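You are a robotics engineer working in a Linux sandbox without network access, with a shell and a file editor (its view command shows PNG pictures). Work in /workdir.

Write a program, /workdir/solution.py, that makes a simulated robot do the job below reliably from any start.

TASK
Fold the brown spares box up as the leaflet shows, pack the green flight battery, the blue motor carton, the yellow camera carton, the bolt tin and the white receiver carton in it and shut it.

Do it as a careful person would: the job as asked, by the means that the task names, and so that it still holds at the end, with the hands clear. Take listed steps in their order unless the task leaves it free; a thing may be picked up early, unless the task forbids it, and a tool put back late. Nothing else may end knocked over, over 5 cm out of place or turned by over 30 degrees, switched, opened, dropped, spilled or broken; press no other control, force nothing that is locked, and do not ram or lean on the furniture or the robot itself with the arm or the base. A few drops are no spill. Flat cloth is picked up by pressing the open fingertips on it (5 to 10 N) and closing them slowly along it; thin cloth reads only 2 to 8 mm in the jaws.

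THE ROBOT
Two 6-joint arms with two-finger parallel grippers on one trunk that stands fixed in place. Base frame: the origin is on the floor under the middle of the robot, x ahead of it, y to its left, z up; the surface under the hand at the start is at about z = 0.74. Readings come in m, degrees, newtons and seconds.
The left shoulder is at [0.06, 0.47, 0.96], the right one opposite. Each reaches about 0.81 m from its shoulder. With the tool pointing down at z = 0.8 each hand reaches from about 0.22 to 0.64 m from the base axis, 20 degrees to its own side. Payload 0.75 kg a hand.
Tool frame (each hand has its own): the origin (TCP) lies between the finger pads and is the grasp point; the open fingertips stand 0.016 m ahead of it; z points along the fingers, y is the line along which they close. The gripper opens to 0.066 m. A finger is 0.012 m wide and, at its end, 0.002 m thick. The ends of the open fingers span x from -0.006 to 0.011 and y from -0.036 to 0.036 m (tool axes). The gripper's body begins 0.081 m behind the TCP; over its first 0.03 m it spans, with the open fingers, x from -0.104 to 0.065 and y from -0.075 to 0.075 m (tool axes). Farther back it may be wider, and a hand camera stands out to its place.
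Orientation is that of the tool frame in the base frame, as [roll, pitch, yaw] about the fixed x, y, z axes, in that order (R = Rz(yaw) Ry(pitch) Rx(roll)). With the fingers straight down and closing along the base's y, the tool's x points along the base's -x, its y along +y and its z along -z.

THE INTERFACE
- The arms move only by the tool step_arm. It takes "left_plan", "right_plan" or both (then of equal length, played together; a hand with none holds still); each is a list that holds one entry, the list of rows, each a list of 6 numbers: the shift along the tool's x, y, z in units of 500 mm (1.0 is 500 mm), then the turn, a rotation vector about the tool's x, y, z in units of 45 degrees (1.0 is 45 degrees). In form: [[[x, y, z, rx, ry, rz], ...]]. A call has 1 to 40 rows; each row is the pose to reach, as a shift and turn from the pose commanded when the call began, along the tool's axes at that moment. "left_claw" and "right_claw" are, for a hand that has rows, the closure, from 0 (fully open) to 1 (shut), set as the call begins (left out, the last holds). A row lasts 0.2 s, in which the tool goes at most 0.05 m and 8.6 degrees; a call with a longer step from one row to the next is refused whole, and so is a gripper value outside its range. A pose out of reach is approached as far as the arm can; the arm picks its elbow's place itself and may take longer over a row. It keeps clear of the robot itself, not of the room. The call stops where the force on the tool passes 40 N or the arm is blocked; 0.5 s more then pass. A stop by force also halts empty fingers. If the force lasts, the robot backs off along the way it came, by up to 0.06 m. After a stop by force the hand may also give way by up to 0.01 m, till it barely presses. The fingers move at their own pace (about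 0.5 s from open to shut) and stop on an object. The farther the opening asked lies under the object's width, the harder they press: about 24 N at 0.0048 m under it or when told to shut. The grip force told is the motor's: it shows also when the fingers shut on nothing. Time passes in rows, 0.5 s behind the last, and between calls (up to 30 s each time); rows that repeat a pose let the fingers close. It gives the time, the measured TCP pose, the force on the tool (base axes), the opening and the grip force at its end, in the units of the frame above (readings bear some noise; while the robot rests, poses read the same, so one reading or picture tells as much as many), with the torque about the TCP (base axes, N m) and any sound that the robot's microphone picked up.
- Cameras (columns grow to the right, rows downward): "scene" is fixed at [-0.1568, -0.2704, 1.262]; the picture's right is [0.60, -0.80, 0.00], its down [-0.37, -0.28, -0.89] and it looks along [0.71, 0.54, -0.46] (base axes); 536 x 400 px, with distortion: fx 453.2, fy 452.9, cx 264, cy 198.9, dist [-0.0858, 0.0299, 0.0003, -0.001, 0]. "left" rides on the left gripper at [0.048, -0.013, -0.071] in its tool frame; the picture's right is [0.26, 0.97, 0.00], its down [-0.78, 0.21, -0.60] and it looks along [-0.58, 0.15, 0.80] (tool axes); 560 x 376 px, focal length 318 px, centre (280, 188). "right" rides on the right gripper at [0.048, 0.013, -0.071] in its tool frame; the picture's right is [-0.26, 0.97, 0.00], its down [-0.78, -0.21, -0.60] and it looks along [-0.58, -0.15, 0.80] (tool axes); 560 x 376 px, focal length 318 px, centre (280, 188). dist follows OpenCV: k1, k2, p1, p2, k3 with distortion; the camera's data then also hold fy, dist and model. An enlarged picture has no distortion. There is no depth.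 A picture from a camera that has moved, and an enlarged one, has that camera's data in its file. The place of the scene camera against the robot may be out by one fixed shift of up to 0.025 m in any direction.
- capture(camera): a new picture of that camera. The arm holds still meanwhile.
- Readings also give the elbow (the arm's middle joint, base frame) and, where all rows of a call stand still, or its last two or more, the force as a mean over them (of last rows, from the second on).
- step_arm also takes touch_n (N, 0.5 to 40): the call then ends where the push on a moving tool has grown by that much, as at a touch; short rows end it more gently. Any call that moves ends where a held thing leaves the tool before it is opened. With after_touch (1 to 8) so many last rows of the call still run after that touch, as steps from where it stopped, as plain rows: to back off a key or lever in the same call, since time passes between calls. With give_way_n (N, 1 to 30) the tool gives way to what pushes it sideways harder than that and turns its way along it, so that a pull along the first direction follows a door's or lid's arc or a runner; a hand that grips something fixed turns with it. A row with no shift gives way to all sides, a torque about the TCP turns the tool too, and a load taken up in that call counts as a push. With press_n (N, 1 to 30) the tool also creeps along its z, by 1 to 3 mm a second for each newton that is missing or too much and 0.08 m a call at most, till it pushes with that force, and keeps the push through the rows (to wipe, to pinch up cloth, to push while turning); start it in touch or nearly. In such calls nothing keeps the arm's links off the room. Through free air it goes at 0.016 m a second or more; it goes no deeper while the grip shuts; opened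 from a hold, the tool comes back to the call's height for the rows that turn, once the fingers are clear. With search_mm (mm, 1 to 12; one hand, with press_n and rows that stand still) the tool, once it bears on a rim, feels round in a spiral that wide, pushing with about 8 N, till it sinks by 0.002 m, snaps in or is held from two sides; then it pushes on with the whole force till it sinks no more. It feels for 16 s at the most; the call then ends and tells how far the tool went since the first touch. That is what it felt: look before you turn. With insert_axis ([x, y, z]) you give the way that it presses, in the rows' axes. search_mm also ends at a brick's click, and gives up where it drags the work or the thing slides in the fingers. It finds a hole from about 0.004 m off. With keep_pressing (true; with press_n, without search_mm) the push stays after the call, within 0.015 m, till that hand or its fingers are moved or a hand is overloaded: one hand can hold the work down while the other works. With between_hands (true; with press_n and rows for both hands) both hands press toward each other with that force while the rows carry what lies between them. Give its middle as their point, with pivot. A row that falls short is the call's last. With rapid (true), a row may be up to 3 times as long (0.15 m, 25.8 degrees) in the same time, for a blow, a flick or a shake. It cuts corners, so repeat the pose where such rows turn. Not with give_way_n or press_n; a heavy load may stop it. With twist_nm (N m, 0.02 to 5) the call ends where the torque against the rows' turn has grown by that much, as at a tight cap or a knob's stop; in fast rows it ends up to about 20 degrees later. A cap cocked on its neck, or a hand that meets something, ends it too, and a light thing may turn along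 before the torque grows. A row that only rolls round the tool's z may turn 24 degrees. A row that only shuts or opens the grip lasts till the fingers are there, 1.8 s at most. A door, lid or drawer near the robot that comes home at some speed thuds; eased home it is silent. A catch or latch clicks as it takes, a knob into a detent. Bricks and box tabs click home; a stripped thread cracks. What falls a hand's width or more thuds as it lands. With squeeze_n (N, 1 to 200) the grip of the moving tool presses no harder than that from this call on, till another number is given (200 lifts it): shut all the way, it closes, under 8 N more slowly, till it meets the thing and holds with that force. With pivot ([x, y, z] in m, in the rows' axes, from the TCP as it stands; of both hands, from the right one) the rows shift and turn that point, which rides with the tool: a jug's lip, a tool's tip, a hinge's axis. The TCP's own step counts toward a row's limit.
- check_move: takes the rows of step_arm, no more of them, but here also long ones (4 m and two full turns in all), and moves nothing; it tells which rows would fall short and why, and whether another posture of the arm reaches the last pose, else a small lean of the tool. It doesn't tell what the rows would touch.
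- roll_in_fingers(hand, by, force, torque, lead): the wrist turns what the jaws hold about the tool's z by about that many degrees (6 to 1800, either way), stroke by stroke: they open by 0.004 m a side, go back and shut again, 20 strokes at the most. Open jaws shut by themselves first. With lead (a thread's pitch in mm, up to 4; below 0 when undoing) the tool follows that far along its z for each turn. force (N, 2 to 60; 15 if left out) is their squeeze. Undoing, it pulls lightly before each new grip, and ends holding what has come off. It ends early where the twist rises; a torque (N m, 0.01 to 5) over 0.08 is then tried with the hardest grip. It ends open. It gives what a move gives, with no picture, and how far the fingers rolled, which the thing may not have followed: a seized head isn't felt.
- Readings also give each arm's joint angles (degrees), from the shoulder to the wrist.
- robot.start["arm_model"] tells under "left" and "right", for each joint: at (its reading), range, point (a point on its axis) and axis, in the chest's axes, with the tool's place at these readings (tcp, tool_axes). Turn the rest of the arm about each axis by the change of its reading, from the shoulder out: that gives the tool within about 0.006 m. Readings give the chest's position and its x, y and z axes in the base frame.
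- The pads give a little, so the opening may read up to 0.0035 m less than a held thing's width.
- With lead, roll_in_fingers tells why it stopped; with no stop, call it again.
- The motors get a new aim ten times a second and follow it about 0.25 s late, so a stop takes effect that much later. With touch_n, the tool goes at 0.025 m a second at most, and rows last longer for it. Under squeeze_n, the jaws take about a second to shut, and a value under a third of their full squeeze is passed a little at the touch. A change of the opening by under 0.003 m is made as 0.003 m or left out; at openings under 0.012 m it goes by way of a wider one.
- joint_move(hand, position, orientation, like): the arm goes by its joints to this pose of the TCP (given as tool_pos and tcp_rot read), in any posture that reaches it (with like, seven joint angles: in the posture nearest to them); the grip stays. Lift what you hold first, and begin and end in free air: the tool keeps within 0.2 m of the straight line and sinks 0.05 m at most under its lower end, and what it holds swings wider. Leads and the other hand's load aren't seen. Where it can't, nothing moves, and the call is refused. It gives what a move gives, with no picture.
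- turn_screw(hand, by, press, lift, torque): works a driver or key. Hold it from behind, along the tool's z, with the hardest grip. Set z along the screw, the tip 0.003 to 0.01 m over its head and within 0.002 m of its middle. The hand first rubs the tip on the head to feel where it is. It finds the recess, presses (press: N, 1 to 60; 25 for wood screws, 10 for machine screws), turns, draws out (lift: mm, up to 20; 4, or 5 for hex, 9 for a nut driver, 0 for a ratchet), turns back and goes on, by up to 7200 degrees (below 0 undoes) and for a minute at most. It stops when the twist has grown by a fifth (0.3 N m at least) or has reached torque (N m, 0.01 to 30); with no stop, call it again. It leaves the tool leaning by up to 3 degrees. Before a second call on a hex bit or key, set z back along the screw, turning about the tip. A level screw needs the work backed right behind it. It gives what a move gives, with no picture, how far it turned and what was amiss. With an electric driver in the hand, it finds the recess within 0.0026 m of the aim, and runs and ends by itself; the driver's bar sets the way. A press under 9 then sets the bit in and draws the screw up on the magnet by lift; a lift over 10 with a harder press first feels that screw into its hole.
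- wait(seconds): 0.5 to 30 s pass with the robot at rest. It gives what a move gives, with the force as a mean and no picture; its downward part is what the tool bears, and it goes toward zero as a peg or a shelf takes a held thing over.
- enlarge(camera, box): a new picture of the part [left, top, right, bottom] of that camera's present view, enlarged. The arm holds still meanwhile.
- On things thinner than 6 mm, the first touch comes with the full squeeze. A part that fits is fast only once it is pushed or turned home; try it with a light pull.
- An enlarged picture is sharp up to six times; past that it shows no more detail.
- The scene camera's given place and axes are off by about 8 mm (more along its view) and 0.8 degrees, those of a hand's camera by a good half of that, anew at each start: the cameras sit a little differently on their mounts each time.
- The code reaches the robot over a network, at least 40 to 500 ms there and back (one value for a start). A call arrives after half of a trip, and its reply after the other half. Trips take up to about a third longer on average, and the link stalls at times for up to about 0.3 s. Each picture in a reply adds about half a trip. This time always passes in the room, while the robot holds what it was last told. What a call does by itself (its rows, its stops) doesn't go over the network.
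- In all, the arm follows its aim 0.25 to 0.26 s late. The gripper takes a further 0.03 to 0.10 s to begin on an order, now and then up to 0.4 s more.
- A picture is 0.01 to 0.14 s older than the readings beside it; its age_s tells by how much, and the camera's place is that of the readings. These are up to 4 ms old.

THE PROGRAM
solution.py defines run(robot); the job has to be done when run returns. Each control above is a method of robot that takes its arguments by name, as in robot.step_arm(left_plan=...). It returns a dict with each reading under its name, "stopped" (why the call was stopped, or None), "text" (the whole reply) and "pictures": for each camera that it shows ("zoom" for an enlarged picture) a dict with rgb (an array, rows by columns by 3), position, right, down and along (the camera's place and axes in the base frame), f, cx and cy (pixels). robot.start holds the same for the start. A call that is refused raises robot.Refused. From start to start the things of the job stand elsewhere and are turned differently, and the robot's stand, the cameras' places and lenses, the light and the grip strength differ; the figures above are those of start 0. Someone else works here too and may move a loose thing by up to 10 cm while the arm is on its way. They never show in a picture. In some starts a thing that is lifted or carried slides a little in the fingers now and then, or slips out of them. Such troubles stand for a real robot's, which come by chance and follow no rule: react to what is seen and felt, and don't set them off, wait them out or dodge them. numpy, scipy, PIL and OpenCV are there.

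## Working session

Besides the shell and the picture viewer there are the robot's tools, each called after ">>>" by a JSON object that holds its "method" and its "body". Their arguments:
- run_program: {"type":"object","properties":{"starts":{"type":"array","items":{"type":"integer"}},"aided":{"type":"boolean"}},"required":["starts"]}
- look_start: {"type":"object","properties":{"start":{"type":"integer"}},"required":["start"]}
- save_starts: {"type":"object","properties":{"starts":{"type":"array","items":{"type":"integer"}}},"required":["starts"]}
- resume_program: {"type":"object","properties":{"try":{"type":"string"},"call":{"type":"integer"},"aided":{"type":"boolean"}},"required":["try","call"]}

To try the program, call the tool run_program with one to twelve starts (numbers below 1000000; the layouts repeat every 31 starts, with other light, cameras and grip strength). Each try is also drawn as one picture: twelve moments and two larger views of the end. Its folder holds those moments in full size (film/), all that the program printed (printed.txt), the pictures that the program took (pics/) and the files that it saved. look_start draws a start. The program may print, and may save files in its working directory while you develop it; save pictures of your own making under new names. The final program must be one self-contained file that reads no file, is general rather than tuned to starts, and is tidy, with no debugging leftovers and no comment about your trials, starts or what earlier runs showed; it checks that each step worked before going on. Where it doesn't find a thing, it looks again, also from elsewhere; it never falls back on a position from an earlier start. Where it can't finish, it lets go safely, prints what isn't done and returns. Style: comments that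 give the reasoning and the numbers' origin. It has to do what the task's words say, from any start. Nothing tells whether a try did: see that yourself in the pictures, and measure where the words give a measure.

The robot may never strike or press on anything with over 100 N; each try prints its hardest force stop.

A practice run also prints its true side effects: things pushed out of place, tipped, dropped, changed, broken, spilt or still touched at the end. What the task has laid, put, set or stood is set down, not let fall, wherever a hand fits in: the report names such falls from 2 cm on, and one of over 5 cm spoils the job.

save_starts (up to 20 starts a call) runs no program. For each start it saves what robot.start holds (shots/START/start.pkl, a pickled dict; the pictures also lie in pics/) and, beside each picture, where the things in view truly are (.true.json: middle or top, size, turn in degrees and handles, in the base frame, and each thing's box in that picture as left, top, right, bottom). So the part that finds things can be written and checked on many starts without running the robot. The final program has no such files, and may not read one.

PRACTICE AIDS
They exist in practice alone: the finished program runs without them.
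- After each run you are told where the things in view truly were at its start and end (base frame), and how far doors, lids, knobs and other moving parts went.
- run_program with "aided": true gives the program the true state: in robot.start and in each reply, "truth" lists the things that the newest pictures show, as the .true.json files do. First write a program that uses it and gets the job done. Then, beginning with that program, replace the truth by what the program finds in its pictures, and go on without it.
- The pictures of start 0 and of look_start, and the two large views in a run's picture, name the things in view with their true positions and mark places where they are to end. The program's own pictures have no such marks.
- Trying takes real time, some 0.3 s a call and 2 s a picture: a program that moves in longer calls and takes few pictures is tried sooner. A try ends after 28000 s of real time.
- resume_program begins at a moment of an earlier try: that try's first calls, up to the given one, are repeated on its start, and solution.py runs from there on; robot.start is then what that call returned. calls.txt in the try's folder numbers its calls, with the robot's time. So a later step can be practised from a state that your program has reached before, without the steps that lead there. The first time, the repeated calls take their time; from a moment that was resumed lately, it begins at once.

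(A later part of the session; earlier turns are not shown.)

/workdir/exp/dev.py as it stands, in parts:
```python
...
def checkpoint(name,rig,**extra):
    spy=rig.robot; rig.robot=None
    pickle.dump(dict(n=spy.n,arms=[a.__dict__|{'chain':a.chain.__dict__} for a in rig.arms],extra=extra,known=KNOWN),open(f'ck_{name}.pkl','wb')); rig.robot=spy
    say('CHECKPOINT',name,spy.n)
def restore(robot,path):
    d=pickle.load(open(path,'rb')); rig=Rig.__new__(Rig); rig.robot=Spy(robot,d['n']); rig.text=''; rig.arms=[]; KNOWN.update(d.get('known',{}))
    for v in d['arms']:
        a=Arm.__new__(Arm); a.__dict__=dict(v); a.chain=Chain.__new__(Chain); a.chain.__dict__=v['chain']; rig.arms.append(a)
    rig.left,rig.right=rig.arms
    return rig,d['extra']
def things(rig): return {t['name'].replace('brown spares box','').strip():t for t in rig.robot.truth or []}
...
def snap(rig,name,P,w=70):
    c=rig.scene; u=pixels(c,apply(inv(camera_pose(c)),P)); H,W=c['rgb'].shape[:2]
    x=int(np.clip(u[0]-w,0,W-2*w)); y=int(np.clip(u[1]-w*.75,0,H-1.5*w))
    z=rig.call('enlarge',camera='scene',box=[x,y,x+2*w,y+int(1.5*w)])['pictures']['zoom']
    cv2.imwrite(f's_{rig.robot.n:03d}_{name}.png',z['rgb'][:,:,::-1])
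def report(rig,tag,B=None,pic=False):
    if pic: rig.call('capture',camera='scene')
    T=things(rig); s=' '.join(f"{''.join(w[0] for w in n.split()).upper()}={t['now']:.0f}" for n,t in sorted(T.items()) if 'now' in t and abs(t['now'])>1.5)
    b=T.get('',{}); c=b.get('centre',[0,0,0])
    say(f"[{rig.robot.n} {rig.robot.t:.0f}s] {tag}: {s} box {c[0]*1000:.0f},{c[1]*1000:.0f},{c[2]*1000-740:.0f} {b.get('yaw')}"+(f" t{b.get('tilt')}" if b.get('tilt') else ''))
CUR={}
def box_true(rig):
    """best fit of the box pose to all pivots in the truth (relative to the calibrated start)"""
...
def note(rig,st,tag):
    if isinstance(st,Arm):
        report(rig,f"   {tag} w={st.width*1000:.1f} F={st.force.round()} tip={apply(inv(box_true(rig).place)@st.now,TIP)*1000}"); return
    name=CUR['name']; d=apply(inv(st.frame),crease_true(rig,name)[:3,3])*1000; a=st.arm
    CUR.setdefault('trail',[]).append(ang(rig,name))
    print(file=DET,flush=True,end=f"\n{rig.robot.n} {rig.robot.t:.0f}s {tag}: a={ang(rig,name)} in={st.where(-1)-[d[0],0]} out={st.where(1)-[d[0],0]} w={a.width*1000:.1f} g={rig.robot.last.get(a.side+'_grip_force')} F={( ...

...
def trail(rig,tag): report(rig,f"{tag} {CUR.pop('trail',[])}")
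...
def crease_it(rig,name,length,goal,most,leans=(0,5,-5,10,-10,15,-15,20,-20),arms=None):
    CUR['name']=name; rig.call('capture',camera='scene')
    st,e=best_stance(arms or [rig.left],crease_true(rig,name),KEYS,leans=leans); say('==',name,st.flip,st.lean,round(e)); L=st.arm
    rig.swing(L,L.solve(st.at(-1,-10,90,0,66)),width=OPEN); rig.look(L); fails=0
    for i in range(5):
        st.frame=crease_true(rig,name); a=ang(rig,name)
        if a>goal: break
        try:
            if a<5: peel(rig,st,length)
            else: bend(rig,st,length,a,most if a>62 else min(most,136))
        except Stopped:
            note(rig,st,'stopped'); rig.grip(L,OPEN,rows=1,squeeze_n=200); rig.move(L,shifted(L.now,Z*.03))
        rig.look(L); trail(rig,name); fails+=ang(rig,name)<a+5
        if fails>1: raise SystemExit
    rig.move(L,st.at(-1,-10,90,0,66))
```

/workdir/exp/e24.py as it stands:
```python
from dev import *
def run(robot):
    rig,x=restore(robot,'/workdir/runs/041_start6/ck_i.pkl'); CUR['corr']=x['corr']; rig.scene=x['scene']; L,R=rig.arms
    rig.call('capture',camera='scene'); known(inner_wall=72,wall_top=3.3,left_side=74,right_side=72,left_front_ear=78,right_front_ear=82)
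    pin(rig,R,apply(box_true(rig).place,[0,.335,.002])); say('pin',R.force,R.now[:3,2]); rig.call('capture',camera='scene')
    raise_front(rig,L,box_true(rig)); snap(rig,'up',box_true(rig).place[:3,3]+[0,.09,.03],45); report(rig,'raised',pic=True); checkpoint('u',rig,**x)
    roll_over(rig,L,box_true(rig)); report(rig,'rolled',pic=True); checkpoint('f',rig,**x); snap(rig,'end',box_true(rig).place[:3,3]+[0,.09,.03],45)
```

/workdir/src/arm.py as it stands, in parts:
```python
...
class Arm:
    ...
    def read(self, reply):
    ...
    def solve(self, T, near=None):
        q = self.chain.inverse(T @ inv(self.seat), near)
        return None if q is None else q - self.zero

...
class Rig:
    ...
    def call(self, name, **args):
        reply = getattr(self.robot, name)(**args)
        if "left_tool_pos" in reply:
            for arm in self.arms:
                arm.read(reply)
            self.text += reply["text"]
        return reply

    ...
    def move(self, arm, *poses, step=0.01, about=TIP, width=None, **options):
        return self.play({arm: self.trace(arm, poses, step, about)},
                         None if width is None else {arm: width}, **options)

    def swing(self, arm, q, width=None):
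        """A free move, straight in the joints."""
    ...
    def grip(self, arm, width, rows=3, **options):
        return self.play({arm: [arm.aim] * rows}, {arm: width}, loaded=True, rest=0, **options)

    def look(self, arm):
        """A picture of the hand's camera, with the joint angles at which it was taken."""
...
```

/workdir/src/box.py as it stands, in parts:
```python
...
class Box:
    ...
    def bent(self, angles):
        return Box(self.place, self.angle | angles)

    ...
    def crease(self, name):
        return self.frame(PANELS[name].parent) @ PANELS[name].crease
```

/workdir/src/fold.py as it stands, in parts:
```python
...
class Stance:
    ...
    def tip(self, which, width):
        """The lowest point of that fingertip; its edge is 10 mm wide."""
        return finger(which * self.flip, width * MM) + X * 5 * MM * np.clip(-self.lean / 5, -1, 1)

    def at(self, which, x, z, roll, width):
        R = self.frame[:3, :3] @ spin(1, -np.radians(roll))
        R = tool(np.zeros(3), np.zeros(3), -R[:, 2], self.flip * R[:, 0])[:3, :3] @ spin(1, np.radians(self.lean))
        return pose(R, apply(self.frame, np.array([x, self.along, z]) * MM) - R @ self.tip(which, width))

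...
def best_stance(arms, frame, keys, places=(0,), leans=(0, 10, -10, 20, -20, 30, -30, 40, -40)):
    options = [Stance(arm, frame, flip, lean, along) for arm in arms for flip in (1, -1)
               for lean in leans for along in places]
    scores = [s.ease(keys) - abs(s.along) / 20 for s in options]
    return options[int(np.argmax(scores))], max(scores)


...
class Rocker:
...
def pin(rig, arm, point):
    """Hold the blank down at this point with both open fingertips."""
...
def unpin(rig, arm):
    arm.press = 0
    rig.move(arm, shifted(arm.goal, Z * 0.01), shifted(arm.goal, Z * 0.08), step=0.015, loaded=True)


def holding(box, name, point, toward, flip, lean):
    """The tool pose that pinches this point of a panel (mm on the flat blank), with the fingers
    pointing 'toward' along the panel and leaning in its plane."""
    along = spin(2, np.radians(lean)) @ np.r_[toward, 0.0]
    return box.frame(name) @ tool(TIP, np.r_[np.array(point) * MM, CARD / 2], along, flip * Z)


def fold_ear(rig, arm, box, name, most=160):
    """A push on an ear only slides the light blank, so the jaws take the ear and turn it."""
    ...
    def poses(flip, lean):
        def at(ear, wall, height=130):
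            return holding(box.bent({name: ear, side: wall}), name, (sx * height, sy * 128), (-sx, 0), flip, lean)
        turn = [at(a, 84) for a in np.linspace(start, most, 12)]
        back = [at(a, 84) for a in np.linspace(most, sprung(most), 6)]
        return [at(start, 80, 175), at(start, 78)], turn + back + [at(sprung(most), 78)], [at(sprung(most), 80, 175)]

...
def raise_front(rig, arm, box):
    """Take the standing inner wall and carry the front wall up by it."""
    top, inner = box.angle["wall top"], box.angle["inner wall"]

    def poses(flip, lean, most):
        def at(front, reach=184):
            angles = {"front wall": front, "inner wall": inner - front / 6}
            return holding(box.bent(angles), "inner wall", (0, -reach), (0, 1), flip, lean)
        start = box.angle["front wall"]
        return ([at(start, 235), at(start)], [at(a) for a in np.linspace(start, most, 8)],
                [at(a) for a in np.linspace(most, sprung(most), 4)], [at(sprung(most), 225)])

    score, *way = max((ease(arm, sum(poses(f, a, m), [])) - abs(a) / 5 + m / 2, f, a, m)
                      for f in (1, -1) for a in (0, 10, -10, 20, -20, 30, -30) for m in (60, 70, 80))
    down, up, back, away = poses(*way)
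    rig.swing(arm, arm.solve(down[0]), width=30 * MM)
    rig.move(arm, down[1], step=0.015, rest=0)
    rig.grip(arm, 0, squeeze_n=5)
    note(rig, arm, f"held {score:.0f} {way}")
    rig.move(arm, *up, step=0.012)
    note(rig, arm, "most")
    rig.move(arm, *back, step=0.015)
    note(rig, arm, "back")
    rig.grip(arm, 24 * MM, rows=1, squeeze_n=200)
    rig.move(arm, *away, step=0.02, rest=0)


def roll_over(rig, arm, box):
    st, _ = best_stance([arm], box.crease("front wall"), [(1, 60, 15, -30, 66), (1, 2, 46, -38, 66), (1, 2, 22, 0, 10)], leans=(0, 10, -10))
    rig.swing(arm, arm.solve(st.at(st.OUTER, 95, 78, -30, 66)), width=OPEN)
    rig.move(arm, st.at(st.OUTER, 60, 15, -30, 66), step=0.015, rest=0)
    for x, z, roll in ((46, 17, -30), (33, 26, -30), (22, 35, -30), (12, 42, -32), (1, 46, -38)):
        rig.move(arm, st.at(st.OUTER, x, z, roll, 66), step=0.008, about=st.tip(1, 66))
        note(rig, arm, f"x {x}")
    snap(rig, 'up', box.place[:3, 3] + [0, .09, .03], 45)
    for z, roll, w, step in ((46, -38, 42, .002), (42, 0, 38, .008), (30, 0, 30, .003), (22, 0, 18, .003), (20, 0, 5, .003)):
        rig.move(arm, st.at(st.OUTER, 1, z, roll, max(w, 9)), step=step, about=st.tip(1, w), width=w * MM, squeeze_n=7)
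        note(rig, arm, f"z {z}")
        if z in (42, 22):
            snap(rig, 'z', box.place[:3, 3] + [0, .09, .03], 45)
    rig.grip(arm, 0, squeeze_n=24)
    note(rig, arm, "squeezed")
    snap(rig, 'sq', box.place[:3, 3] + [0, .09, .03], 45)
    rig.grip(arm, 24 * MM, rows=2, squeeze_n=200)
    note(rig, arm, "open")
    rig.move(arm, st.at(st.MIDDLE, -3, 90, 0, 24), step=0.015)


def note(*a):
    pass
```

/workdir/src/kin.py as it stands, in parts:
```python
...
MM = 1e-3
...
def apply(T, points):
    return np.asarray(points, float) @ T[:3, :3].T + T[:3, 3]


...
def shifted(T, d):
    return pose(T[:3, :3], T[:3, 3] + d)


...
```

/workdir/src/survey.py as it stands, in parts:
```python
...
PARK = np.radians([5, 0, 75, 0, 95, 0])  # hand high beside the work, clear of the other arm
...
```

View /workdir/m0.png

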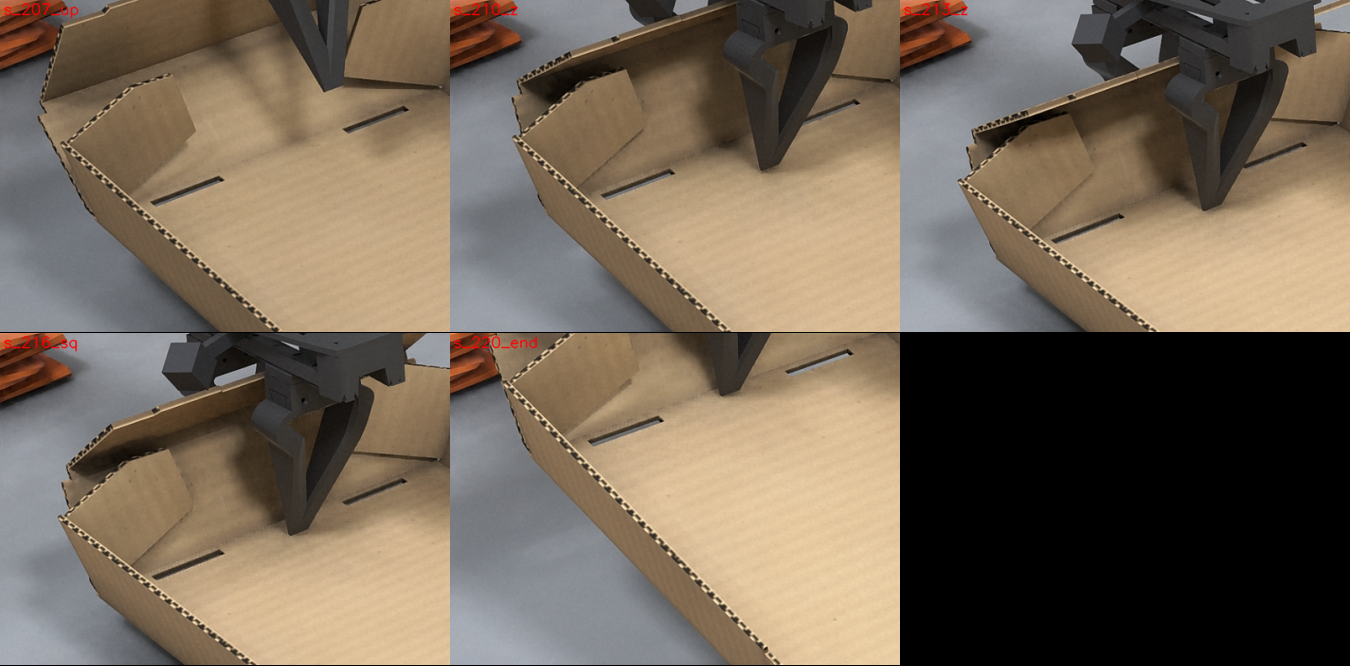

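```bash
cd /workdir && python3 - <<'E'
s=open('src/fold.py').read()
s=s.replace('''            angles = {"front wall": front, "inner wall": inner - front / 6}
            return holding(box.bent(angles), "inner wall", (0, -reach), (0, 1), flip, lean)''','''            angles = {"front wall": front, "inner wall": min(inner, 155 - top - front)}
            return shifted(holding(box.bent(angles), "inner wall", (0, -reach), (0, 1), flip, lean), -Z * 2 * MM * (front > start))''')
s=s.replace("for m in (60, 70, 80))","for m in (85, 95))").replace('''    rig.grip(arm, 0, squeeze_n=5)
    note(rig, arm, f"held {score:.0f} {way}")''','''    rig.grip(arm, 0, squeeze_n=24)
    note(rig, arm, f"held {score:.0f} {way}")''')
i=s.index('def roll_over'); j=s.index('def note')
s=s[:i]+'''def roll_over(rig, arm, box):
    st, _ = best_stance([arm], box.crease("front wall"), [(1, 70, 40, -35, 46), (1, 2, 40, -35, 46), (1, 2, 22, 0, 10)], leans=(0, 10, -10))
    rig.swing(arm, arm.solve(st.at(st.OUTER, 85, 80, -35, 46)), width=46 * MM)
    rig.move(arm, st.at(st.OUTER, 70, 40, -35, 46), step=0.015, rest=0)
    for x in (45, 30, 15, 1):
        rig.move(arm, st.at(st.OUTER, x, 40, -35, 46), step=0.008, about=st.tip(1, 46))
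        note(rig, arm, f"x {x}")
    snap(rig, 'up', box.place[:3, 3] + [0, .09, .03], 45)
    for z, roll, w, step in ((40, -15, 38, .006), (38, 0, 33, .006), (30, 0, 28, .003), (22, 0, 18, .003), (20, 0, 5, .003)):
        rig.move(arm, st.at(st.OUTER, 1, z, roll, max(w, 9)), step=step, about=st.tip(1, w), width=w * MM, squeeze_n=7)
        note(rig, arm, f"z {z}")
        if z in (38, 22):
            snap(rig, 'z', box.place[:3, 3] + [0, .09, .03], 45)
    rig.grip(arm, 0, squeeze_n=24)
    note(rig, arm, "squeezed")
    snap(rig, 'sq', box.place[:3, 3] + [0, .09, .03], 45)
    rig.grip(arm, 30 * MM, rows=2, squeeze_n=200)
    note(rig, arm, "open")
    rig.move(arm, st.at(st.MIDDLE, -3, 90, 0, 24), step=0.015)


'''+s[j:]
open('src/fold.py','w').write(s)
E
./b exp/e24.py
```

```text
(no output)
```

>>> {"method": "resume_program", "body": {"try": "041_start6", "call": 183, "aided": true}}

```text
start 6: the program crashed; ended at 372 s after 26 calls; force stops 1, the hardest at 40 N; side effects: spares box inner is still touched; spares box flap is still touched; picture: runs/045_start6/film.png
truly, at the start (base frame, m): brown spares box middle [0.454, 0.377, 0.741], turned 167.0 degrees; green flight battery middle [0.484, -0.095, 0.76], turned -89.0 degrees; brown spares box inside top [0.454, 0.375, 0.743], turned 167.0 degrees; blue motor carton middle [0.354, -0.08, 0.759], turned -88.0 degrees; yellow camera carton middle [0.419, -0.132, 0.759], turned -97.0 degrees; bolt tin middle [0.544, -0.144, 0.756], turned -92.0 degrees; white receiver carton middle [0.59, -0.081, 0.756], turned -98.0 degrees; picking board middle [0.469, -0.107, 0.743], turned -92.0 degrees; brown spares box back wall middle [0.428, 0.263, 0.741], turned to -0.0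 degrees (shut 90.0, open 0.0); video goggles middle [0.414, -0.29, 0.766], turned -90.0 degrees; brown spares box lid flap middle [0.378, 0.049, 0.741], turned to 0.0 degrees (shut 90.0, open 0.0); brown spares box lid middle [0.402, 0.154, 0.741], turned to 0.0 degrees (shut 90.0, open 0.0); brown spares box right back ear middle [0.309, 0.291, 0.741], turned to 0.0 degrees (shut 90.0, open 0.0); brown spares box left back ear middle [0.547, 0.236, 0.741], turned to 0.0 degrees (shut 90.0, open 0.0); brown spares box right lid wing middle [0.293, 0.176, 0.741], turned to 0.0 degrees (shut 90.0, open 0.0); brown spares box left lid wing middle [0.511, 0.125, 0.741], turned to 0.0 degrees (shut 90.0, open 0.0)
truly, at the end (base frame, m): brown spares box middle [0.475, 0.347, 0.741], turned 174.0 degrees; green flight battery middle [0.484, -0.095, 0.76], turned -89.0 degrees; brown spares box inside top [0.475, 0.346, 0.743], turned 174.0 degrees; blue motor carton middle [0.354, -0.08, 0.759], turned -88.0 degrees; yellow camera carton middle [0.419, -0.132, 0.759], turned -97.0 degrees; bolt tin middle [0.544, -0.144, 0.756], turned -92.0 degrees; white receiver carton middle [0.59, -0.081, 0.756], turned -98.0 degrees; brown spares box inner wall middle [0.481, 0.408, 0.8], turned to 76.9 degrees (shut 90.0, open 0.0); brown spares box lid flap middle [0.44, 0.013, 0.741], turned to -0.0 degrees (shut 90.0, open 0.0); brown spares box wall top middle [0.484, 0.433, 0.796], turned to 6.4 degrees (shut 90.0, open 0.0); brown spares box front wall middle [0.484, 0.436, 0.767], turned to 95.2 degrees (shut 90.0, open 0.0); brown spares box left front ear middle [0.56, 0.414, 0.773], turned to 116.5 degrees (shut 90.0, open 0.0); brown spares box right front ear middle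 [0.406, 0.431, 0.773], turned to 115.1 degrees (shut 90.0, open 0.0); brown spares box lid middle [0.451, 0.119, 0.742], turned to -0.0 degrees (shut 90.0, open 0.0); brown spares box left side middle [0.577, 0.337, 0.766], turned to 75.8 degrees (shut 90.0, open 0.0); picking board middle [0.469, -0.107, 0.743], turned -92.0 degrees
truly, parts that move: brown spares box back wall turns from 90 (shut) to 0 (open) degrees: -0 at the start, -0 to -0 on the way, 0 at the end; brown spares box lid flap turns from 90 (shut) to 0 (open) degrees: 0 at the start, -0.1 to 0 on the way, -0 at the end; brown spares box lid turns from 90 (shut) to 0 (open) degrees: 0 at the start, 0 to 0 on the way, -0 at the end; brown spares box right back ear turns from 90 (shut) to 0 (open) degrees: 0 at the start, -0.4 to 0 on the way, -0.4 at the end; brown spares box left back ear turns from 90 (shut) to 0 (open) degrees: 0 at the start, -1.1 to 0 on the way, -1.1 at the end; brown spares box right lid wing turns from 90 (shut) to 0 (open) degrees: 0 at the start, 0 to 0.3 on the way, 0.3 at the end; brown spares box left lid wing turns from 90 (shut) to 0 (open) degrees: 0 at the start, 0 to 0.1 on the way, 0.1 at the end; brown spares box right front ear turns from 90 (shut) to 0 (open) degrees: 81.5 at the start, 81.5 to 115.2 on the way, 115.1 at the end
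Traceback (most recent call last):
  File "solution.py", line 1050, in run
    roll_over(rig,L,box_true(rig)); report(rig,'rolled',pic=True); checkpoint('f',rig,**x); snap(rig,'end',box_true(rig).place[:3,3]+[0,.09,.03],45)
    ~~~~~~~~~^^^^^^^^^^^^^^^^^^^^^
  File "solution.py", line 944, in roll_over
    rig.move(arm, st.at(st.OUTER, 1, z, roll, max(w, 9)), step=step, about=st.tip(1, w), width=w * MM, squeeze_n=7)
    ~~~~~~~~^^^^^^^^^^^^^^^^^^^^^^^^^^^^^^^^^^^^^^^^^^^^^^^^^^^^^^^^^^^^^^^^^^^^^^^^^^^^^^^^^^^^^^^^^^^^^^^^^^^^^^^
  File "solution.py", line 327, in move
    return self.play({arm: self.trace(arm, poses, step, about)},
           ~~~~~~~~~^^^^^^^^^^^^^^^^^^^^^^^^^^^^^^^^^^^^^^^^^^^^
  File "solution.py", line 307, in play
    raise (Slipped if "left the tool" in stopped else Stopped)(stopped)
<run_path>.Stopped: stopped in row 3 (left hand): the force on the tool passed its limit at 40 N (the readings are from after the stop); the commanded pose is now the measured one
```

```bash
cd /workdir && W=230 ./l 3 450
```

```text
runs/045_start6
pin [-1.9 -5.3 19.5] [ 0.3 0.4 -0.9]
[192 345s] held 66 [-1, 0, 95] w=2.0 F=[-2. 2. 4.] tip=[ 0.6 -157.5 33.1]: IW=73 LFE=78 RFE=82 WT=4 box 472,347,1 174.0
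[193 350s] most w=2.0 F=[-9. 10. 5.] tip=[ -0.6 -58.5 71.9]: FW=88 IW=64 LFE=96 LS=71 RFE=96 WT=4 box 472,347,1 174.0
[194 353s] back w=2.0 F=[12. -4. -4.] tip=[ -1.4 -108.7 72.6]: FW=49 IW=73 LFE=78 RFE=82 WT=4 box 471,347,2 174.0
[198 355s] raised: FW=43 IW=72 LFE=78 RFE=82 WT=4 box 471,347,2 174.0
CHECKPOINT u 198
[201 362s] x 45 w=46.0 F=[12. 6. -5.] tip=[ -0.9 -119.1 55.1]: FW=56 IW=82 LFE=78 RFE=82 WT=4 box 471,347,2 174.0
[202 364s] x 30 w=46.0 F=[12. 5. -5.] tip=[ -1.1 -103.9 55.5]: FW=65 IW=85 LFE=80 RFE=82 WT=4 box 471,347,1 174.0
[203 365s] x 15 w=46.0 F=[12. 5. -4.] tip=[ -1.4 -90. 56.1]: FW=71 IW=85 LFE=87 LS=70 RFE=86 WT=5 box 471,347,1 174.0
[204 366s] x 1 w=46.4 F=[12. 7. -3.] tip=[ -1.5 -78.9 56.5]: FW=84 IW=76 LFE=96 LS=70 RFE=95 WT=3 box 471,347,1 175.0
[206 368s] z 40 w=38.6 F=[4. 1. 9.] tip=[ -2.4 -71.3 56.8]: FW=96 IW=74 LFE=114 LS=74 RFE=113 WT=3 box 472,347,1 174.0
[207 370s] z 38 w=34.3 F=[-5. -1. 31.] tip=[ -3.3 -69. 59.6]: FW=96 IW=75 LFE=117 LS=75 RFE=115 WT=6 box 473,347,1 174.0
 STOP 209 row 3 (left hand): the force on the tool passed its limit a
```

View /workdir/m0.png

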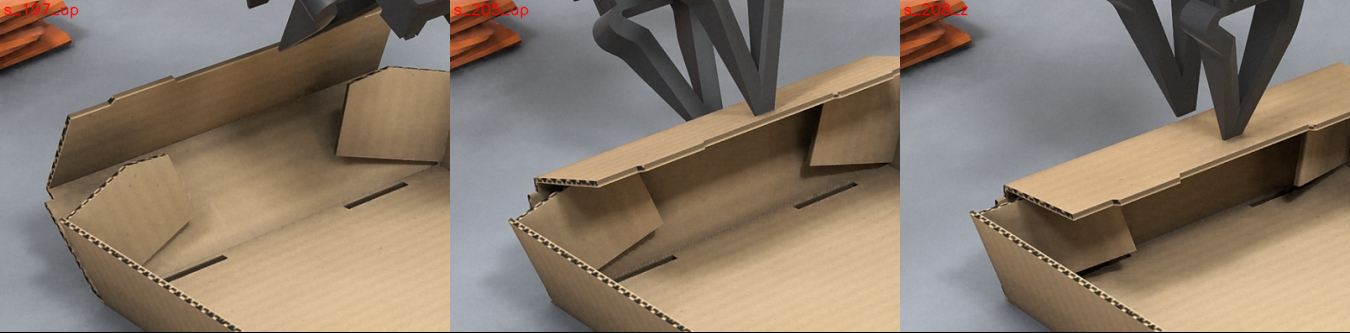

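```bash
cd /workdir
grep -l -E "(RS|LS|a)=1[2-7][0-9]" runs/*/log.txt runs/*/printed.txt 2>/dev/null; grep -h -E "(RS|LS)=1[2-7][0-9]" runs/0[12]*/log.txt | cut -c1-220 | head -30
```

```text
runs/016_start12/log.txt
runs/022_start12/log.txt
runs/023_start12/log.txt
runs/024_start12/log.txt
runs/026_start6/log.txt
runs/032_start6/log.txt
[81 182s] 40 in=[-83.8  -1.6   1.5] out=[-85.7  -1.6   3. ] g=14.5: LS=121 RS=1 box [0.44, 0.235, 0.741] 173.0 t0
[93 203s] 40 in=[-82.1  -3.2   1.5] out=[-84.5  -3.2   3.3] g=5.9: LS=120 RS=1 box [0.438, 0.234, 0.741] 174.0 t0
```

```bash
cd /workdir && grep -h -E "a=1[2-7][0-9]" runs/02[2346]*/log.txt | cut -c1-200 | head -30; cat runs/032_start6/log.txt | cut -c1-250; tail -22 runs/032_start6/detail.txt
```

```text
66 153s 45: a=126.8 in=[-7.2 -1.4] out=[-1.2  4.5] w=8.4 g=0.0 F=[20. 25.] mv=-3
75 170s 15: a=129.7 in=[-39.1  -1.5] out=[-6.5  7.9] w=33.9 g=6.6 F=[16. 24.] mv=8
76 171s stopped: a=136.1 in=[-39.   -0.6] out=[-13.7  11.9] w=28.2 g=2.9 F=[-10.   6.] mv=7
77 187s later: a=134.5 in=[-38.    0.2] out=[-12.9  12.4] w=27.9 g=1.9 F=[-3.  3.] mv=7
78 167s 44: a=122.7 in=[-25.4  -1.8] out=[-7.1 15.6] w=25.2 g=0.1 F=[21. 18.] mv=-13
77 167s 32: a=122.1 in=[-40.4  -1.9] out=[-10.9  16.5] w=34.8 g=0.1 F=[18. 23.] mv=2
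78 168s 36: a=135.1 in=[-39.3  -1.7] out=[-16.2  15. ] w=28.5 g=0.1 F=[20. 26.] mv=1
199 357s 42: a=121.5 in=[-5.   1.7] out=[1.4 7.4] w=8.6 g=0.1 F=[12. 15.] mv=-1
200 359s stopped: a=122.6 in=[-5.1  1.8] out=[1.3 7.6] w=8.6 g=0.0 F=[0. 8.] mv=-8
== right lid wing 1 0 15.938720777548975
-- 0.0
43 100s down -2.4: a=0.3 in=[-9.1  1.4] out=[48.9 -1.2] w=58.1 g=0.6 F=[-2. 25.] mv=-1
44 102s -2/51: a=0.5 in=[-9.  1.] out=[42.8 -1.1] w=51.9 g=7.7 F=[ 9. 25.] mv=-0
45 103s -1/52: a=1.6 in=[-9.  1.] out=[42.9 -0.4] w=51.9 g=7.3 F=[ 9. 23.] mv=-0
46 104s -0/52: a=2.6 in=[-9.2  1.2] out=[42.7  0.5] w=51.9 g=7.2 F=[ 9. 23.] mv=-0
47 106s 2/52: a=5.5 in=[-9.2  1. ] out=[42.3  2.5] w=51.5 g=8.8 F=[10. 23.] mv=-0
48 108s 12/51: a=18.2 in=[-9.3  1.4] out=[40.6 12.1] w=51.1 g=9.0 F=[10. 23.] mv=-0
49 110s 27/49: a=36.6 in=[-9.5  2. ] out=[34.2 24.4] w=49.1 g=8.4 F=[ 9. 24.] mv=-0
50 113s 42/46: a=50.3 in=[-4.3  2.7] out=[27.1 32. ] w=42.9 g=7.6 F=[18. 25.] mv=-0
51 114s 39/43: a=21.6 in=[-3.7  2.7] out=[28.7 29. ] w=41.7 g=0.1 F=[-12.   4.] mv=-4
52 115s 15/54: a=21.6 in=[-3.5  2.2] out=[49.2 16.4] w=54.6 g=0.1 F=[-11.   3.] mv=-7
53 116s 0/66: a=21.6 in=[-3.1  1.7] out=[62.8  1.9] w=65.9 g=0.6 F=[-11.   4.] mv=-8
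54 117s left: a=21.6 in=[-0.7 11.9] out=[64.8 12.2] w=65.5 g=0.1 F=[-4. -7.] mv=-7
-- 21.6
58 122s down 0.0: a=21.5 in=[-21.6   1.2] out=[43.1  1.2] w=64.7 g=0.1 F=[ 5. 28.] mv=-0
59 122s 0/62: a=21.9 in=[-21.3   1.2] out=[39.2  1.2] w=60.5 g=7.5 F=[11. 25.] mv=-0
60 125s 22/58: a=55.8 in=[-21.3   2. ] out=[29.1 21.8] w=54.2 g=1.0 F=[ 9. 21.] mv=-0
61 127s 44/49: a=86.8 in=[-15.6   2.1] out=[13.5 31. ] w=41.0 g=0.1 F=[10. 24.] mv=-0
   STOP 62 stopped in row 5 (left hand): the held thing left the tool; the commanded pose is now the measured one
   TXT 62 stopped in row 5 (left hand): the held thing left the tool; the commanded pose is now the measured one
62 129s stopped: a=108.2 in=[-15.7   2.2] out=[ 3.9 22.3] w=28.1 g=0.1 F=[-6.  5.] mv=-0
-- 55.5
68 138s down 0.0: a=55.5 in=[-34.2   1.3] out=[31.7  0.6] w=65.9 g=0.1 F=[-4. 18.] mv=-0
69 140s 14/54: a=70.4 in=[-34.4   1.8] out=[19.5 14.6] w=55.4 g=0.0 F=[11. 15.] mv=0
70 141s 26/43: a=97.0 in=[-34.3   2. ] out=[ 4.1 20.1] w=42.5 g=0.0 F=[12. 14.] mv=0
71 143s 32/34: a=111.5 in=[-34.4   2.3] out=[-4.6 20.8] w=35.1 g=0.0 F=[17. 17.] mv=0
72 144s 33/25: a=129.2 in=[-33.6   2.6] out=[-12.   16.5] w=25.7 g=0.9 F=[17. 17.] mv=0
73 145s 30/26: a=114.8 in=[-27.7   3.1] out=[-5. 16.] w=26.1 g=1.2 F=[-12.  -2.] mv=-7
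74 146s 24/42: a=80.2 in=[-22.6   2.9] out=[16.5 19.6] w=42.5 g=0.5 F=[-13.  -2.] mv=-14
75 148s 3/62: a=67.1 in=[-22.2   1.9] out=[40.5  4.9] w=62.8 g=0.0 F=[-9. -3.] mv=-13
76 149s left: a=67.1 in=[-24.5  21.9] out=[38.3 20.7] w=62.8 g=0.0 F=[-11.  -4.] mv=-13
-- 67.1
80 154s down 0.0: a=67.1 in=[-43.9   1.1] out=[21.2  0.7] w=65.1 g=0.1 F=[-4. 19.] mv=-0
81 156s 24/53: a=95.5 in=[-44.4   1.8] out=[ 3.8 22.2] w=52.3 g=0.1 F=[13. 15.] mv=1
82 158s 32/40: a=116.2 in=[-44.5   2. ] out=[-9.5 24. ] w=41.3 g=0.0 F=[18. 18.] mv=1
83 159s 34/38: a=123.1 in=[-44.1   1.9] out=[-13.1  22.4] w=37.1 g=0.1 F=[17. 17.] mv=0
84 161s 31/25: a=145.1 in=[-43.2   2.5] out=[-20.8  15.8] w=26.1 g=0.1 F=[-11.   7.] mv=-0
85 163s 3/17: a=172.0 in=[-43.3   4.2] out=[-26.1   5. ] w=17.2 g=1.6 F=[-8. 10.] mv=-0
86 164s -0/17: a=172.0 in=[-43.5   5.2] out=[-26.3   5.1] w=17.2 g=1.4 F=[-8.  3.] mv=-1
87 166s -0/44: a=172.0 in=[-69.3   6.2] out=[-25.6   5.4] w=43.7 g=0.1 F=[-11.   1.] mv=22
88 167s -0/66: a=172.0 in=[-90.3   6.3] out=[-25.3   5.2] w=65.1 g=0.0 F=[-12.   0.] mv=44
89 168s left: a=125.2 in=[-78.4  23.5] out=[-12.9  21.9] w=65.5 g=0.4 F=[ 2. -7.] mv=30
CHECKPOINT w 91tail: cannot open 'runs/032_start6/detail.txt' for reading: No such file or directory
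```

```bash
cd /workdir && python3 - <<'E'
s=open('exp/dev.py').read()
s=s.replace("mv={d[0]:.0f}\")","mv={d[0]:.0f} \"+' '.join(f\"{t['now']:.0f}\" for n,t in sorted(things(rig).items()) if 'ear' in n))")
s=s.replace("for i in range(5):","for i in range(CUR.get('ops',5)):")
open('exp/dev.py','w').write(s)
E
cat > exp/e26.py <<'E'
from dev import *
def run(robot):
    rig,x=restore(robot,'/workdir/runs/039_start6/ck_r.pkl'); CUR['corr']=x['corr']; rig.scene=x['scene']; L,R=rig.arms; CUR['ops']=1
    crease_it(rig,'right side',51.5,85,168)
    crease_it(rig,'left side',51.5,85,168)
    rig.swing(L,PARK); checkpoint('s',rig,**x)
E
./b exp/e26.py
```

```text
(no output)
```

>>> {"method": "resume_program", "body": {"try": "039_start6", "call": 118, "aided": true}}

```text
start 6: the program ran to its end; ended at 268 s after 34 calls; force stops 0; side effects: none; picture: runs/046_start6/film.png
truly, at the start (base frame, m): brown spares box middle [0.454, 0.377, 0.741], turned 167.0 degrees; green flight battery middle [0.484, -0.095, 0.76], turned -89.0 degrees; brown spares box inside top [0.454, 0.375, 0.743], turned 167.0 degrees; blue motor carton middle [0.354, -0.08, 0.759], turned -88.0 degrees; yellow camera carton middle [0.419, -0.132, 0.759], turned -97.0 degrees; bolt tin middle [0.544, -0.144, 0.756], turned -92.0 degrees; white receiver carton middle [0.59, -0.081, 0.756], turned -98.0 degrees; picking board middle [0.469, -0.107, 0.743], turned -92.0 degrees; brown spares box back wall middle [0.428, 0.263, 0.741], turned to -0.0 degrees (shut 90.0, open 0.0); video goggles middle [0.414, -0.29, 0.766], turned -90.0 degrees; brown spares box lid flap middle [0.378, 0.049, 0.741], turned to 0.0 degrees (shut 90.0, open 0.0); brown spares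 box lid middle [0.402, 0.154, 0.741], turned to 0.0 degrees (shut 90.0, open 0.0); brown spares box right back ear middle [0.309, 0.291, 0.741], turned to 0.0 degrees (shut 90.0, open 0.0); brown spares box left back ear middle [0.547, 0.236, 0.741], turned to 0.0 degrees (shut 90.0, open 0.0); brown spares box right lid wing middle [0.293, 0.176, 0.741], turned to 0.0 degrees (shut 90.0, open 0.0); brown spares box left lid wing middle [0.511, 0.125, 0.741], turned to 0.0 degrees (shut 90.0, open 0.0)
truly, at the end (base frame, m): brown spares box middle [0.46, 0.374, 0.741], turned 166.0 degrees; green flight battery middle [0.484, -0.095, 0.76], turned -89.0 degrees; brown spares box inside top [0.46, 0.373, 0.743], turned 166.0 degrees; blue motor carton middle [0.354, -0.08, 0.759], turned -88.0 degrees; yellow camera carton middle [0.419, -0.132, 0.759], turned -97.0 degrees; bolt tin middle [0.544, -0.144, 0.756], turned -92.0 degrees; white receiver carton middle [0.59, -0.081, 0.756], turned -98.0 degrees; brown spares box right side middle [0.363, 0.398, 0.767], turned to 82.0 degrees (shut 90.0, open 0.0); brown spares box right front ear middle [0.388, 0.512, 0.766], turned to -4.0 degrees (shut 90.0, open 0.0); brown spares box left side middle [0.557, 0.351, 0.767], turned to 83.3 degrees (shut 90.0, open 0.0); brown spares box left front ear middle [0.586, 0.465, 0.767], turned to -3.5 degrees (shut 90.0, open 0.0); purple antenna middle [0.539, -0.32, 0.773], turned -90.0 degrees; brown spares box front wall middle [0.487, 0.488, 0.742], turned to 0.1 degrees (shut 90.0, open 0.0); brown spares box wall top middle [0.494, 0.516, 0.742], turned to -0.1 degrees (shut 90.0, open 0.0); black tray middle [0.439, -0.518, 0.757], turned -90.0 degrees; brown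 spares box inner wall middle [0.501, 0.544, 0.742], turned to -0.0 degrees (shut 90.0, open 0.0)
truly, parts that move: brown spares box back wall turns from 90 (shut) to 0 (open) degrees: -0 at the start, -0 to 0.1 on the way, 0 at the end; brown spares box lid flap turns from 90 (shut) to 0 (open) degrees: 0 at the start, 0 to 0 on the way, 0 at the end; brown spares box lid turns from 90 (shut) to 0 (open) degrees: 0 at the start, 0 to 0 on the way, 0 at the end; brown spares box right back ear turns from 90 (shut) to 0 (open) degrees: 0 at the start, -18.6 to 0 on the way, -4.1 at the end; brown spares box left back ear turns from 90 (shut) to 0 (open) degrees: 0 at the start, -16.8 to 0 on the way, -3.7 at the end; brown spares box right lid wing turns from 90 (shut) to 0 (open) degrees: 0 at the start, 0 to 0.1 on the way, 0.1 at the end; brown spares box left lid wing turns from 90 (shut) to 0 (open) degrees: 0 at the start, 0 to 0 on the way, 0 at the end; brown spares box right side turns from 90 (shut) to 0 (open) degrees: 72.4 at the start, 72.4 to 145.4 on the way, 82 at the end
```

```bash
cd /workdir && W=230 ./l 3 450; cat runs/046*/detail.txt
```

```text
runs/046_start6
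== right side 1 10 18
[133 231s] right side [72.4, 99.5, 118.4, 136.6, 138.4, 145.4, 142.6, 86.7, 82.4]: LS=73 RBE=-4 RFE=-4 RS=82 box 461,373,1 166.0
== left side 1 20 10
[150 261s] left side [72.9, 100.8, 120.8, 137.4, 142.8, 143.7, 143.5, 114.3, 83.3, 83.3]: LBE=-4 LFE=-4 LS=83 RBE=-4 RS=82 box 460,374,1 166.0
CHECKPOINT s 152

124 219s down 0.0: a=72.4 in=[-43.1  -0. ] out=[22.   0.4] w=65.1 g=0.0 F=[ 4. 27.] mv=-1 -1 -0 -0
125 221s 26/53: a=99.5 in=[-43.4   0.6] out=[ 3.9 23.5] w=52.6 g=0.1 F=[11. 23.] mv=-1 -1 -0 -0
126 223s 34/41: a=118.4 in=[-43.3   0.8] out=[-9.1 23.5] w=41.0 g=0.1 F=[11. 24.] mv=-1 -1 -0 -0
127 224s 33/29: a=136.6 in=[-42.6   0.8] out=[-17.2  17.5] w=30.4 g=2.4 F=[ 7. 28.] mv=-1 -1 -3 -4
128 225s 33/28: a=138.4 in=[-42.6   0.8] out=[-17.8  17. ] w=29.6 g=4.9 F=[ 8. 26.] mv=-1 -1 -7 -7
129 227s 13/18: a=145.4 in=[-45.1   4.8] out=[-16.7  12.1] w=29.3 g=7.3 F=[-2. 32.] mv=-1 -1 -19 -18
130 229s 9/29: a=142.6 in=[-41.8   2.1] out=[-8.8  7.9] w=33.5 g=4.1 F=[-3. 17.] mv=-1 -1 -16 -16
131 230s 8/54: a=86.7 in=[-46.    0.6] out=[7.7 7.8] w=54.2 g=1.5 F=[-13.   5.] mv=-1 -1 -4 -4
132 231s left: a=82.4 in=[-38.9  13.1] out=[14.9 13.5] w=53.8 g=0.1 F=[-10.  -5.] mv=1 -1 -4 -4
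140 247s down 0.0: a=72.9 in=[-45.8  -0.4] out=[20.1 -0.5] w=65.9 g=1.0 F=[-10.  25.] mv=2 -1 -1 -4
141 249s 26/54: a=100.8 in=[-46.4   0.9] out=[ 1.9 23.7] w=53.4 g=0.1 F=[ 4. 20.] mv=2 -1 -1 -4
142 251s 33/41: a=120.8 in=[-46.2   1.4] out=[-12.4  23.9] w=40.6 g=0.0 F=[ 3. 18.] mv=3 -1 -1 -4
143 252s 33/29: a=137.4 in=[-44.8   1.7] out=[-19.7  18.1] w=30.0 g=3.6 F=[ 5. 14.] mv=3 -5 -5 -4
144 255s 13/18: a=142.8 in=[-39.3   6.7] out=[-17.1  12.7] w=23.0 g=5.8 F=[-2. 23.] mv=2 -14 -13 -4
145 256s 13/18: a=143.7 in=[-38.1   6.9] out=[-17.4  12.5] w=21.5 g=6.1 F=[15. 19.] mv=2 -16 -16 -4
146 257s 9/21: a=143.5 in=[-36.2   8.1] out=[-16.6  12. ] w=19.9 g=2.7 F=[-8. 20.] mv=1 -17 -16 -4
147 258s 8/40: a=114.3 in=[-44.1   0.4] out=[-2.5  6.9] w=42.1 g=4.8 F=[-10.  15.] mv=1 -4 -4 -4
148 260s 8/62: a=83.3 in=[-44.3  -0. ] out=[18.9  7.3] w=63.6 g=2.6 F=[-19.  20.] mv=-3 -4 -4 -4
149 261s left: a=83.3 in=[-39.5  11.6] out=[22.5 11.8] w=62.0 g=0.1 F=[-13.   3.] mv=-1 -4 -4 -4
```

```bash
cd /workdir
sed -i 's/turn = \[at(a, 84)/turn = [at(a, 86)/; s/back = \[at(a, 84)/back = [at(a, 86)/; s/at(start, 80, 175), at(start, 78)\], turn + back + \[at(sprung(most), 78)\], \[at(sprung(most), 80, 175)\]/at(start, 84, 175), at(start, 84)], turn + back, [at(sprung(most), 86, 175)]/' src/fold.py
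cat > exp/e27.py <<'E'
from dev import *
def run(robot):
    rig,x=restore(robot,'/workdir/runs/046_start6/ck_s.pkl'); CUR['corr']=x['corr']; rig.scene=x['scene']; L,R=rig.arms
    rig.call('capture',camera='scene')
    pin(rig,R,apply(box_true(rig).place,[0,.335,.002]))
    for name in ('right front ear','left front ear'):
        CUR['name']=name; rig.swing(L,PARK); rig.call('capture',camera='scene')
        fold_ear(rig,L,box_true(rig),name,150); rig.call('capture',camera='scene'); trail(rig,name)
    unpin(rig,R); checkpoint('e',rig,**x)
    crease_it(rig,'inner wall',54,52,135); checkpoint('i',rig,**x)
    rig.call('capture',camera='scene'); pin(rig,R,apply(box_true(rig).place,[0,.335,.002])); rig.call('capture',camera='scene'); rig.look(L)
    raise_front(rig,L,box_true(rig)); report(rig,'raised',pic=True); checkpoint('u',rig,**x)
    roll_over(rig,L,box_true(rig)); report(rig,'rolled',pic=True); checkpoint('f',rig,**x); snap(rig,'end',box_true(rig).place[:3,3]+[0,.09,.03],45)
E
./b exp/e27.py
```

```text
(no output)
```

>>> {"method": "resume_program", "body": {"try": "046_start6", "call": 152, "aided": true}}

```text
start 6: the program ran to its end; ended at 404 s after 85 calls; force stops 0; side effects: none; picture: runs/047_start6/film.png
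truly, at the start (base frame, m): brown spares box middle [0.454, 0.377, 0.741], turned 167.0 degrees; green flight battery middle [0.484, -0.095, 0.76], turned -89.0 degrees; brown spares box inside top [0.454, 0.375, 0.743], turned 167.0 degrees; blue motor carton middle [0.354, -0.08, 0.759], turned -88.0 degrees; yellow camera carton middle [0.419, -0.132, 0.759], turned -97.0 degrees; bolt tin middle [0.544, -0.144, 0.756], turned -92.0 degrees; white receiver carton middle [0.59, -0.081, 0.756], turned -98.0 degrees; picking board middle [0.469, -0.107, 0.743], turned -92.0 degrees; brown spares box back wall middle [0.428, 0.263, 0.741], turned to -0.0 degrees (shut 90.0, open 0.0); video goggles middle [0.414, -0.29, 0.766], turned -90.0 degrees; brown spares box lid flap middle [0.378, 0.049, 0.741], turned to 0.0 degrees (shut 90.0, open 0.0); brown spares box lid middle [0.402, 0.154, 0.741], turned to 0.0 degrees (shut 90.0, open 0.0); brown spares box right back ear middle [0.309, 0.291, 0.741], turned to 0.0 degrees (shut 90.0, open 0.0); brown spares box left back ear middle [0.547, 0.236, 0.741], turned to 0.0 degrees (shut 90.0, open 0.0); brown spares box right lid wing middle [0.293, 0.176, 0.741], turned to 0.0 degrees (shut 90.0, open 0.0); brown spares box left lid wing middle [0.511, 0.125, 0.741], turned to 0.0 degrees (shut 90.0, open 0.0)
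truly, at the end (base frame, m): brown spares box middle [0.458, 0.362, 0.742], turned 166.0 degrees; green flight battery middle [0.484, -0.095, 0.76], turned -89.0 degrees; brown spares box inside top [0.458, 0.361, 0.743], turned 166.0 degrees; blue motor carton middle [0.354, -0.08, 0.759], turned -88.0 degrees; yellow camera carton middle [0.419, -0.132, 0.759], turned -97.0 degrees; bolt tin middle [0.544, -0.144, 0.756], turned -92.0 degrees; white receiver carton middle [0.59, -0.081, 0.756], turned -98.0 degrees; brown spares box inner wall middle [0.499, 0.528, 0.756], turned to 28.9 degrees (shut 90.0, open 0.0); brown spares box wall top middle [0.493, 0.504, 0.742], turned to 5.7 degrees (shut 90.0, open 0.0); brown spares box front wall middle [0.486, 0.476, 0.742], turned to -0.0 degrees (shut 90.0, open 0.0); brown spares box left front ear middle [0.55, 0.437, 0.77], turned to 77.7 degrees (shut 90.0, open 0.0); brown spares box right front ear middle [0.411, 0.471, 0.771], turned to 77.3 degrees (shut 90.0, open 0.0); brown spares box lid flap middle [0.378, 0.035, 0.742], turned to 0.0 degrees (shut 90.0, open 0.0); brown spares box lid middle [0.404, 0.14, 0.741], turned to 0.0 degrees (shut 90.0, open 0.0); brown spares box left lid wing middle [0.512, 0.11, 0.742], turned to 0.0 degrees (shut 90.0, open 0.0); brown spares box right lid wing middle [0.294, 0.163, 0.742], turned to 0.2 degrees (shut 90.0, open 0.0)
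truly, parts that move: brown spares box back wall turns from 90 (shut) to 0 (open) degrees: -0 at the start, -0 to 0.1 on the way, 0 at the end; brown spares box lid flap turns from 90 (shut) to 0 (open) degrees: 0 at the start, 0 to 0.1 on the way, 0 at the end; brown spares box lid turns from 90 (shut) to 0 (open) degrees: 0 at the start, 0 to 0 on the way, 0 at the end; brown spares box right back ear turns from 90 (shut) to 0 (open) degrees: 0 at the start, -18.6 to 0 on the way, -4.1 at the end; brown spares box left back ear turns from 90 (shut) to 0 (open) degrees: 0 at the start, -16.8 to 0 on the way, -3.7 at the end; brown spares box right lid wing turns from 90 (shut) to 0 (open) degrees: 0 at the start, 0 to 0.2 on the way, 0.2 at the end; brown spares box left lid wing turns from 90 (shut) to 0 (open) degrees: 0 at the start, 0 to 0.1 on the way, 0 at the end; brown spares box right side turns from 90 (shut) to 0 (open) degrees: 72.4 at the start, 72.4 to 145.4 on the way, 82.4 at the end
```

```bash
cd /workdir && W=230 ./l 3 450
```

```text
runs/047_start6
[162 287s] held 20 -1 0 w=2.3 F=[0. 1. 6.] tip=[ 104.4 -126.3 31.7]: RFE=-4 RS=84 box 461,375,2 166.0
[163 293s] most w=2.3 F=[12. -0. -6.] tip=[ 79.6 -52.6 36.3]: RFE=149 RS=85 box 462,375,3 166.0 t1
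[164 296s] back w=2.3 F=[-10. -0. 1.] tip=[ 60.9 -93.1 35.8]: RFE=82 RS=86 box 462,376,2 166.0
[167 299s] right front ear []: RFE=78 RS=83 box 462,376,2 166.0
[172 310s] held 15 -1 0 w=2.3 F=[4. 0. 6.] tip=[-101.8 -128.6 30.7]: LFE=-3 LS=83 box 462,376,2 166.0
[173 316s] most w=2.3 F=[-15. 1. 2.] tip=[-76.8 -53.2 34. ]: LFE=150 LS=85 box 463,375,2 166.0
[174 319s] back w=2.3 F=[-15. -1. 2.] tip=[-57.9 -94.1 35.3]: LFE=82 LS=85 RFE=78 box 463,376,2 166.0
[177 321s] left front ear []: LFE=78 LS=84 box 463,376,2 166.0
CHECKPOINT e 178
== inner wall 1 0 20
[196 346s] inner wall [0.4, 0.9, 4.9, 25.7, 47.6, 13.4, 13.1, 13.1]: IW=9 LFE=78 RFE=78 WT=4 box 462,374,2 166.0
[206 360s] inner wall [13.1, 13.1, 39.0, 65.9, 48.9, 25.7, 25.7]: IW=20 LFE=78 RFE=77 WT=6 box 461,371,2 166.0
[216 374s] inner wall [25.7, 25.8, 53.4, 80.7, 69.5, 34.3, 34.3]: IW=27 LFE=78 RFE=77 WT=7 box 460,368,2 166.0
[226 388s] inner wall [34.3, 36.0, 63.6, 91.4, 86.5, 27.3, 32.9]: IW=27 LFE=78 RFE=77 WT=6 box 459,365,2 166.0
[237 404s] inner wall [32.9, 37.8, 60.7, 91.9, 82.6, 24.9, 34.6, 34.6]: IW=29 LFE=78 RFE=77 WT=6 box 458,362,2 166.0
```

View /workdir/m0.png

```text
The path /workdir/m0.png does not exist. Please provide a valid path.
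```

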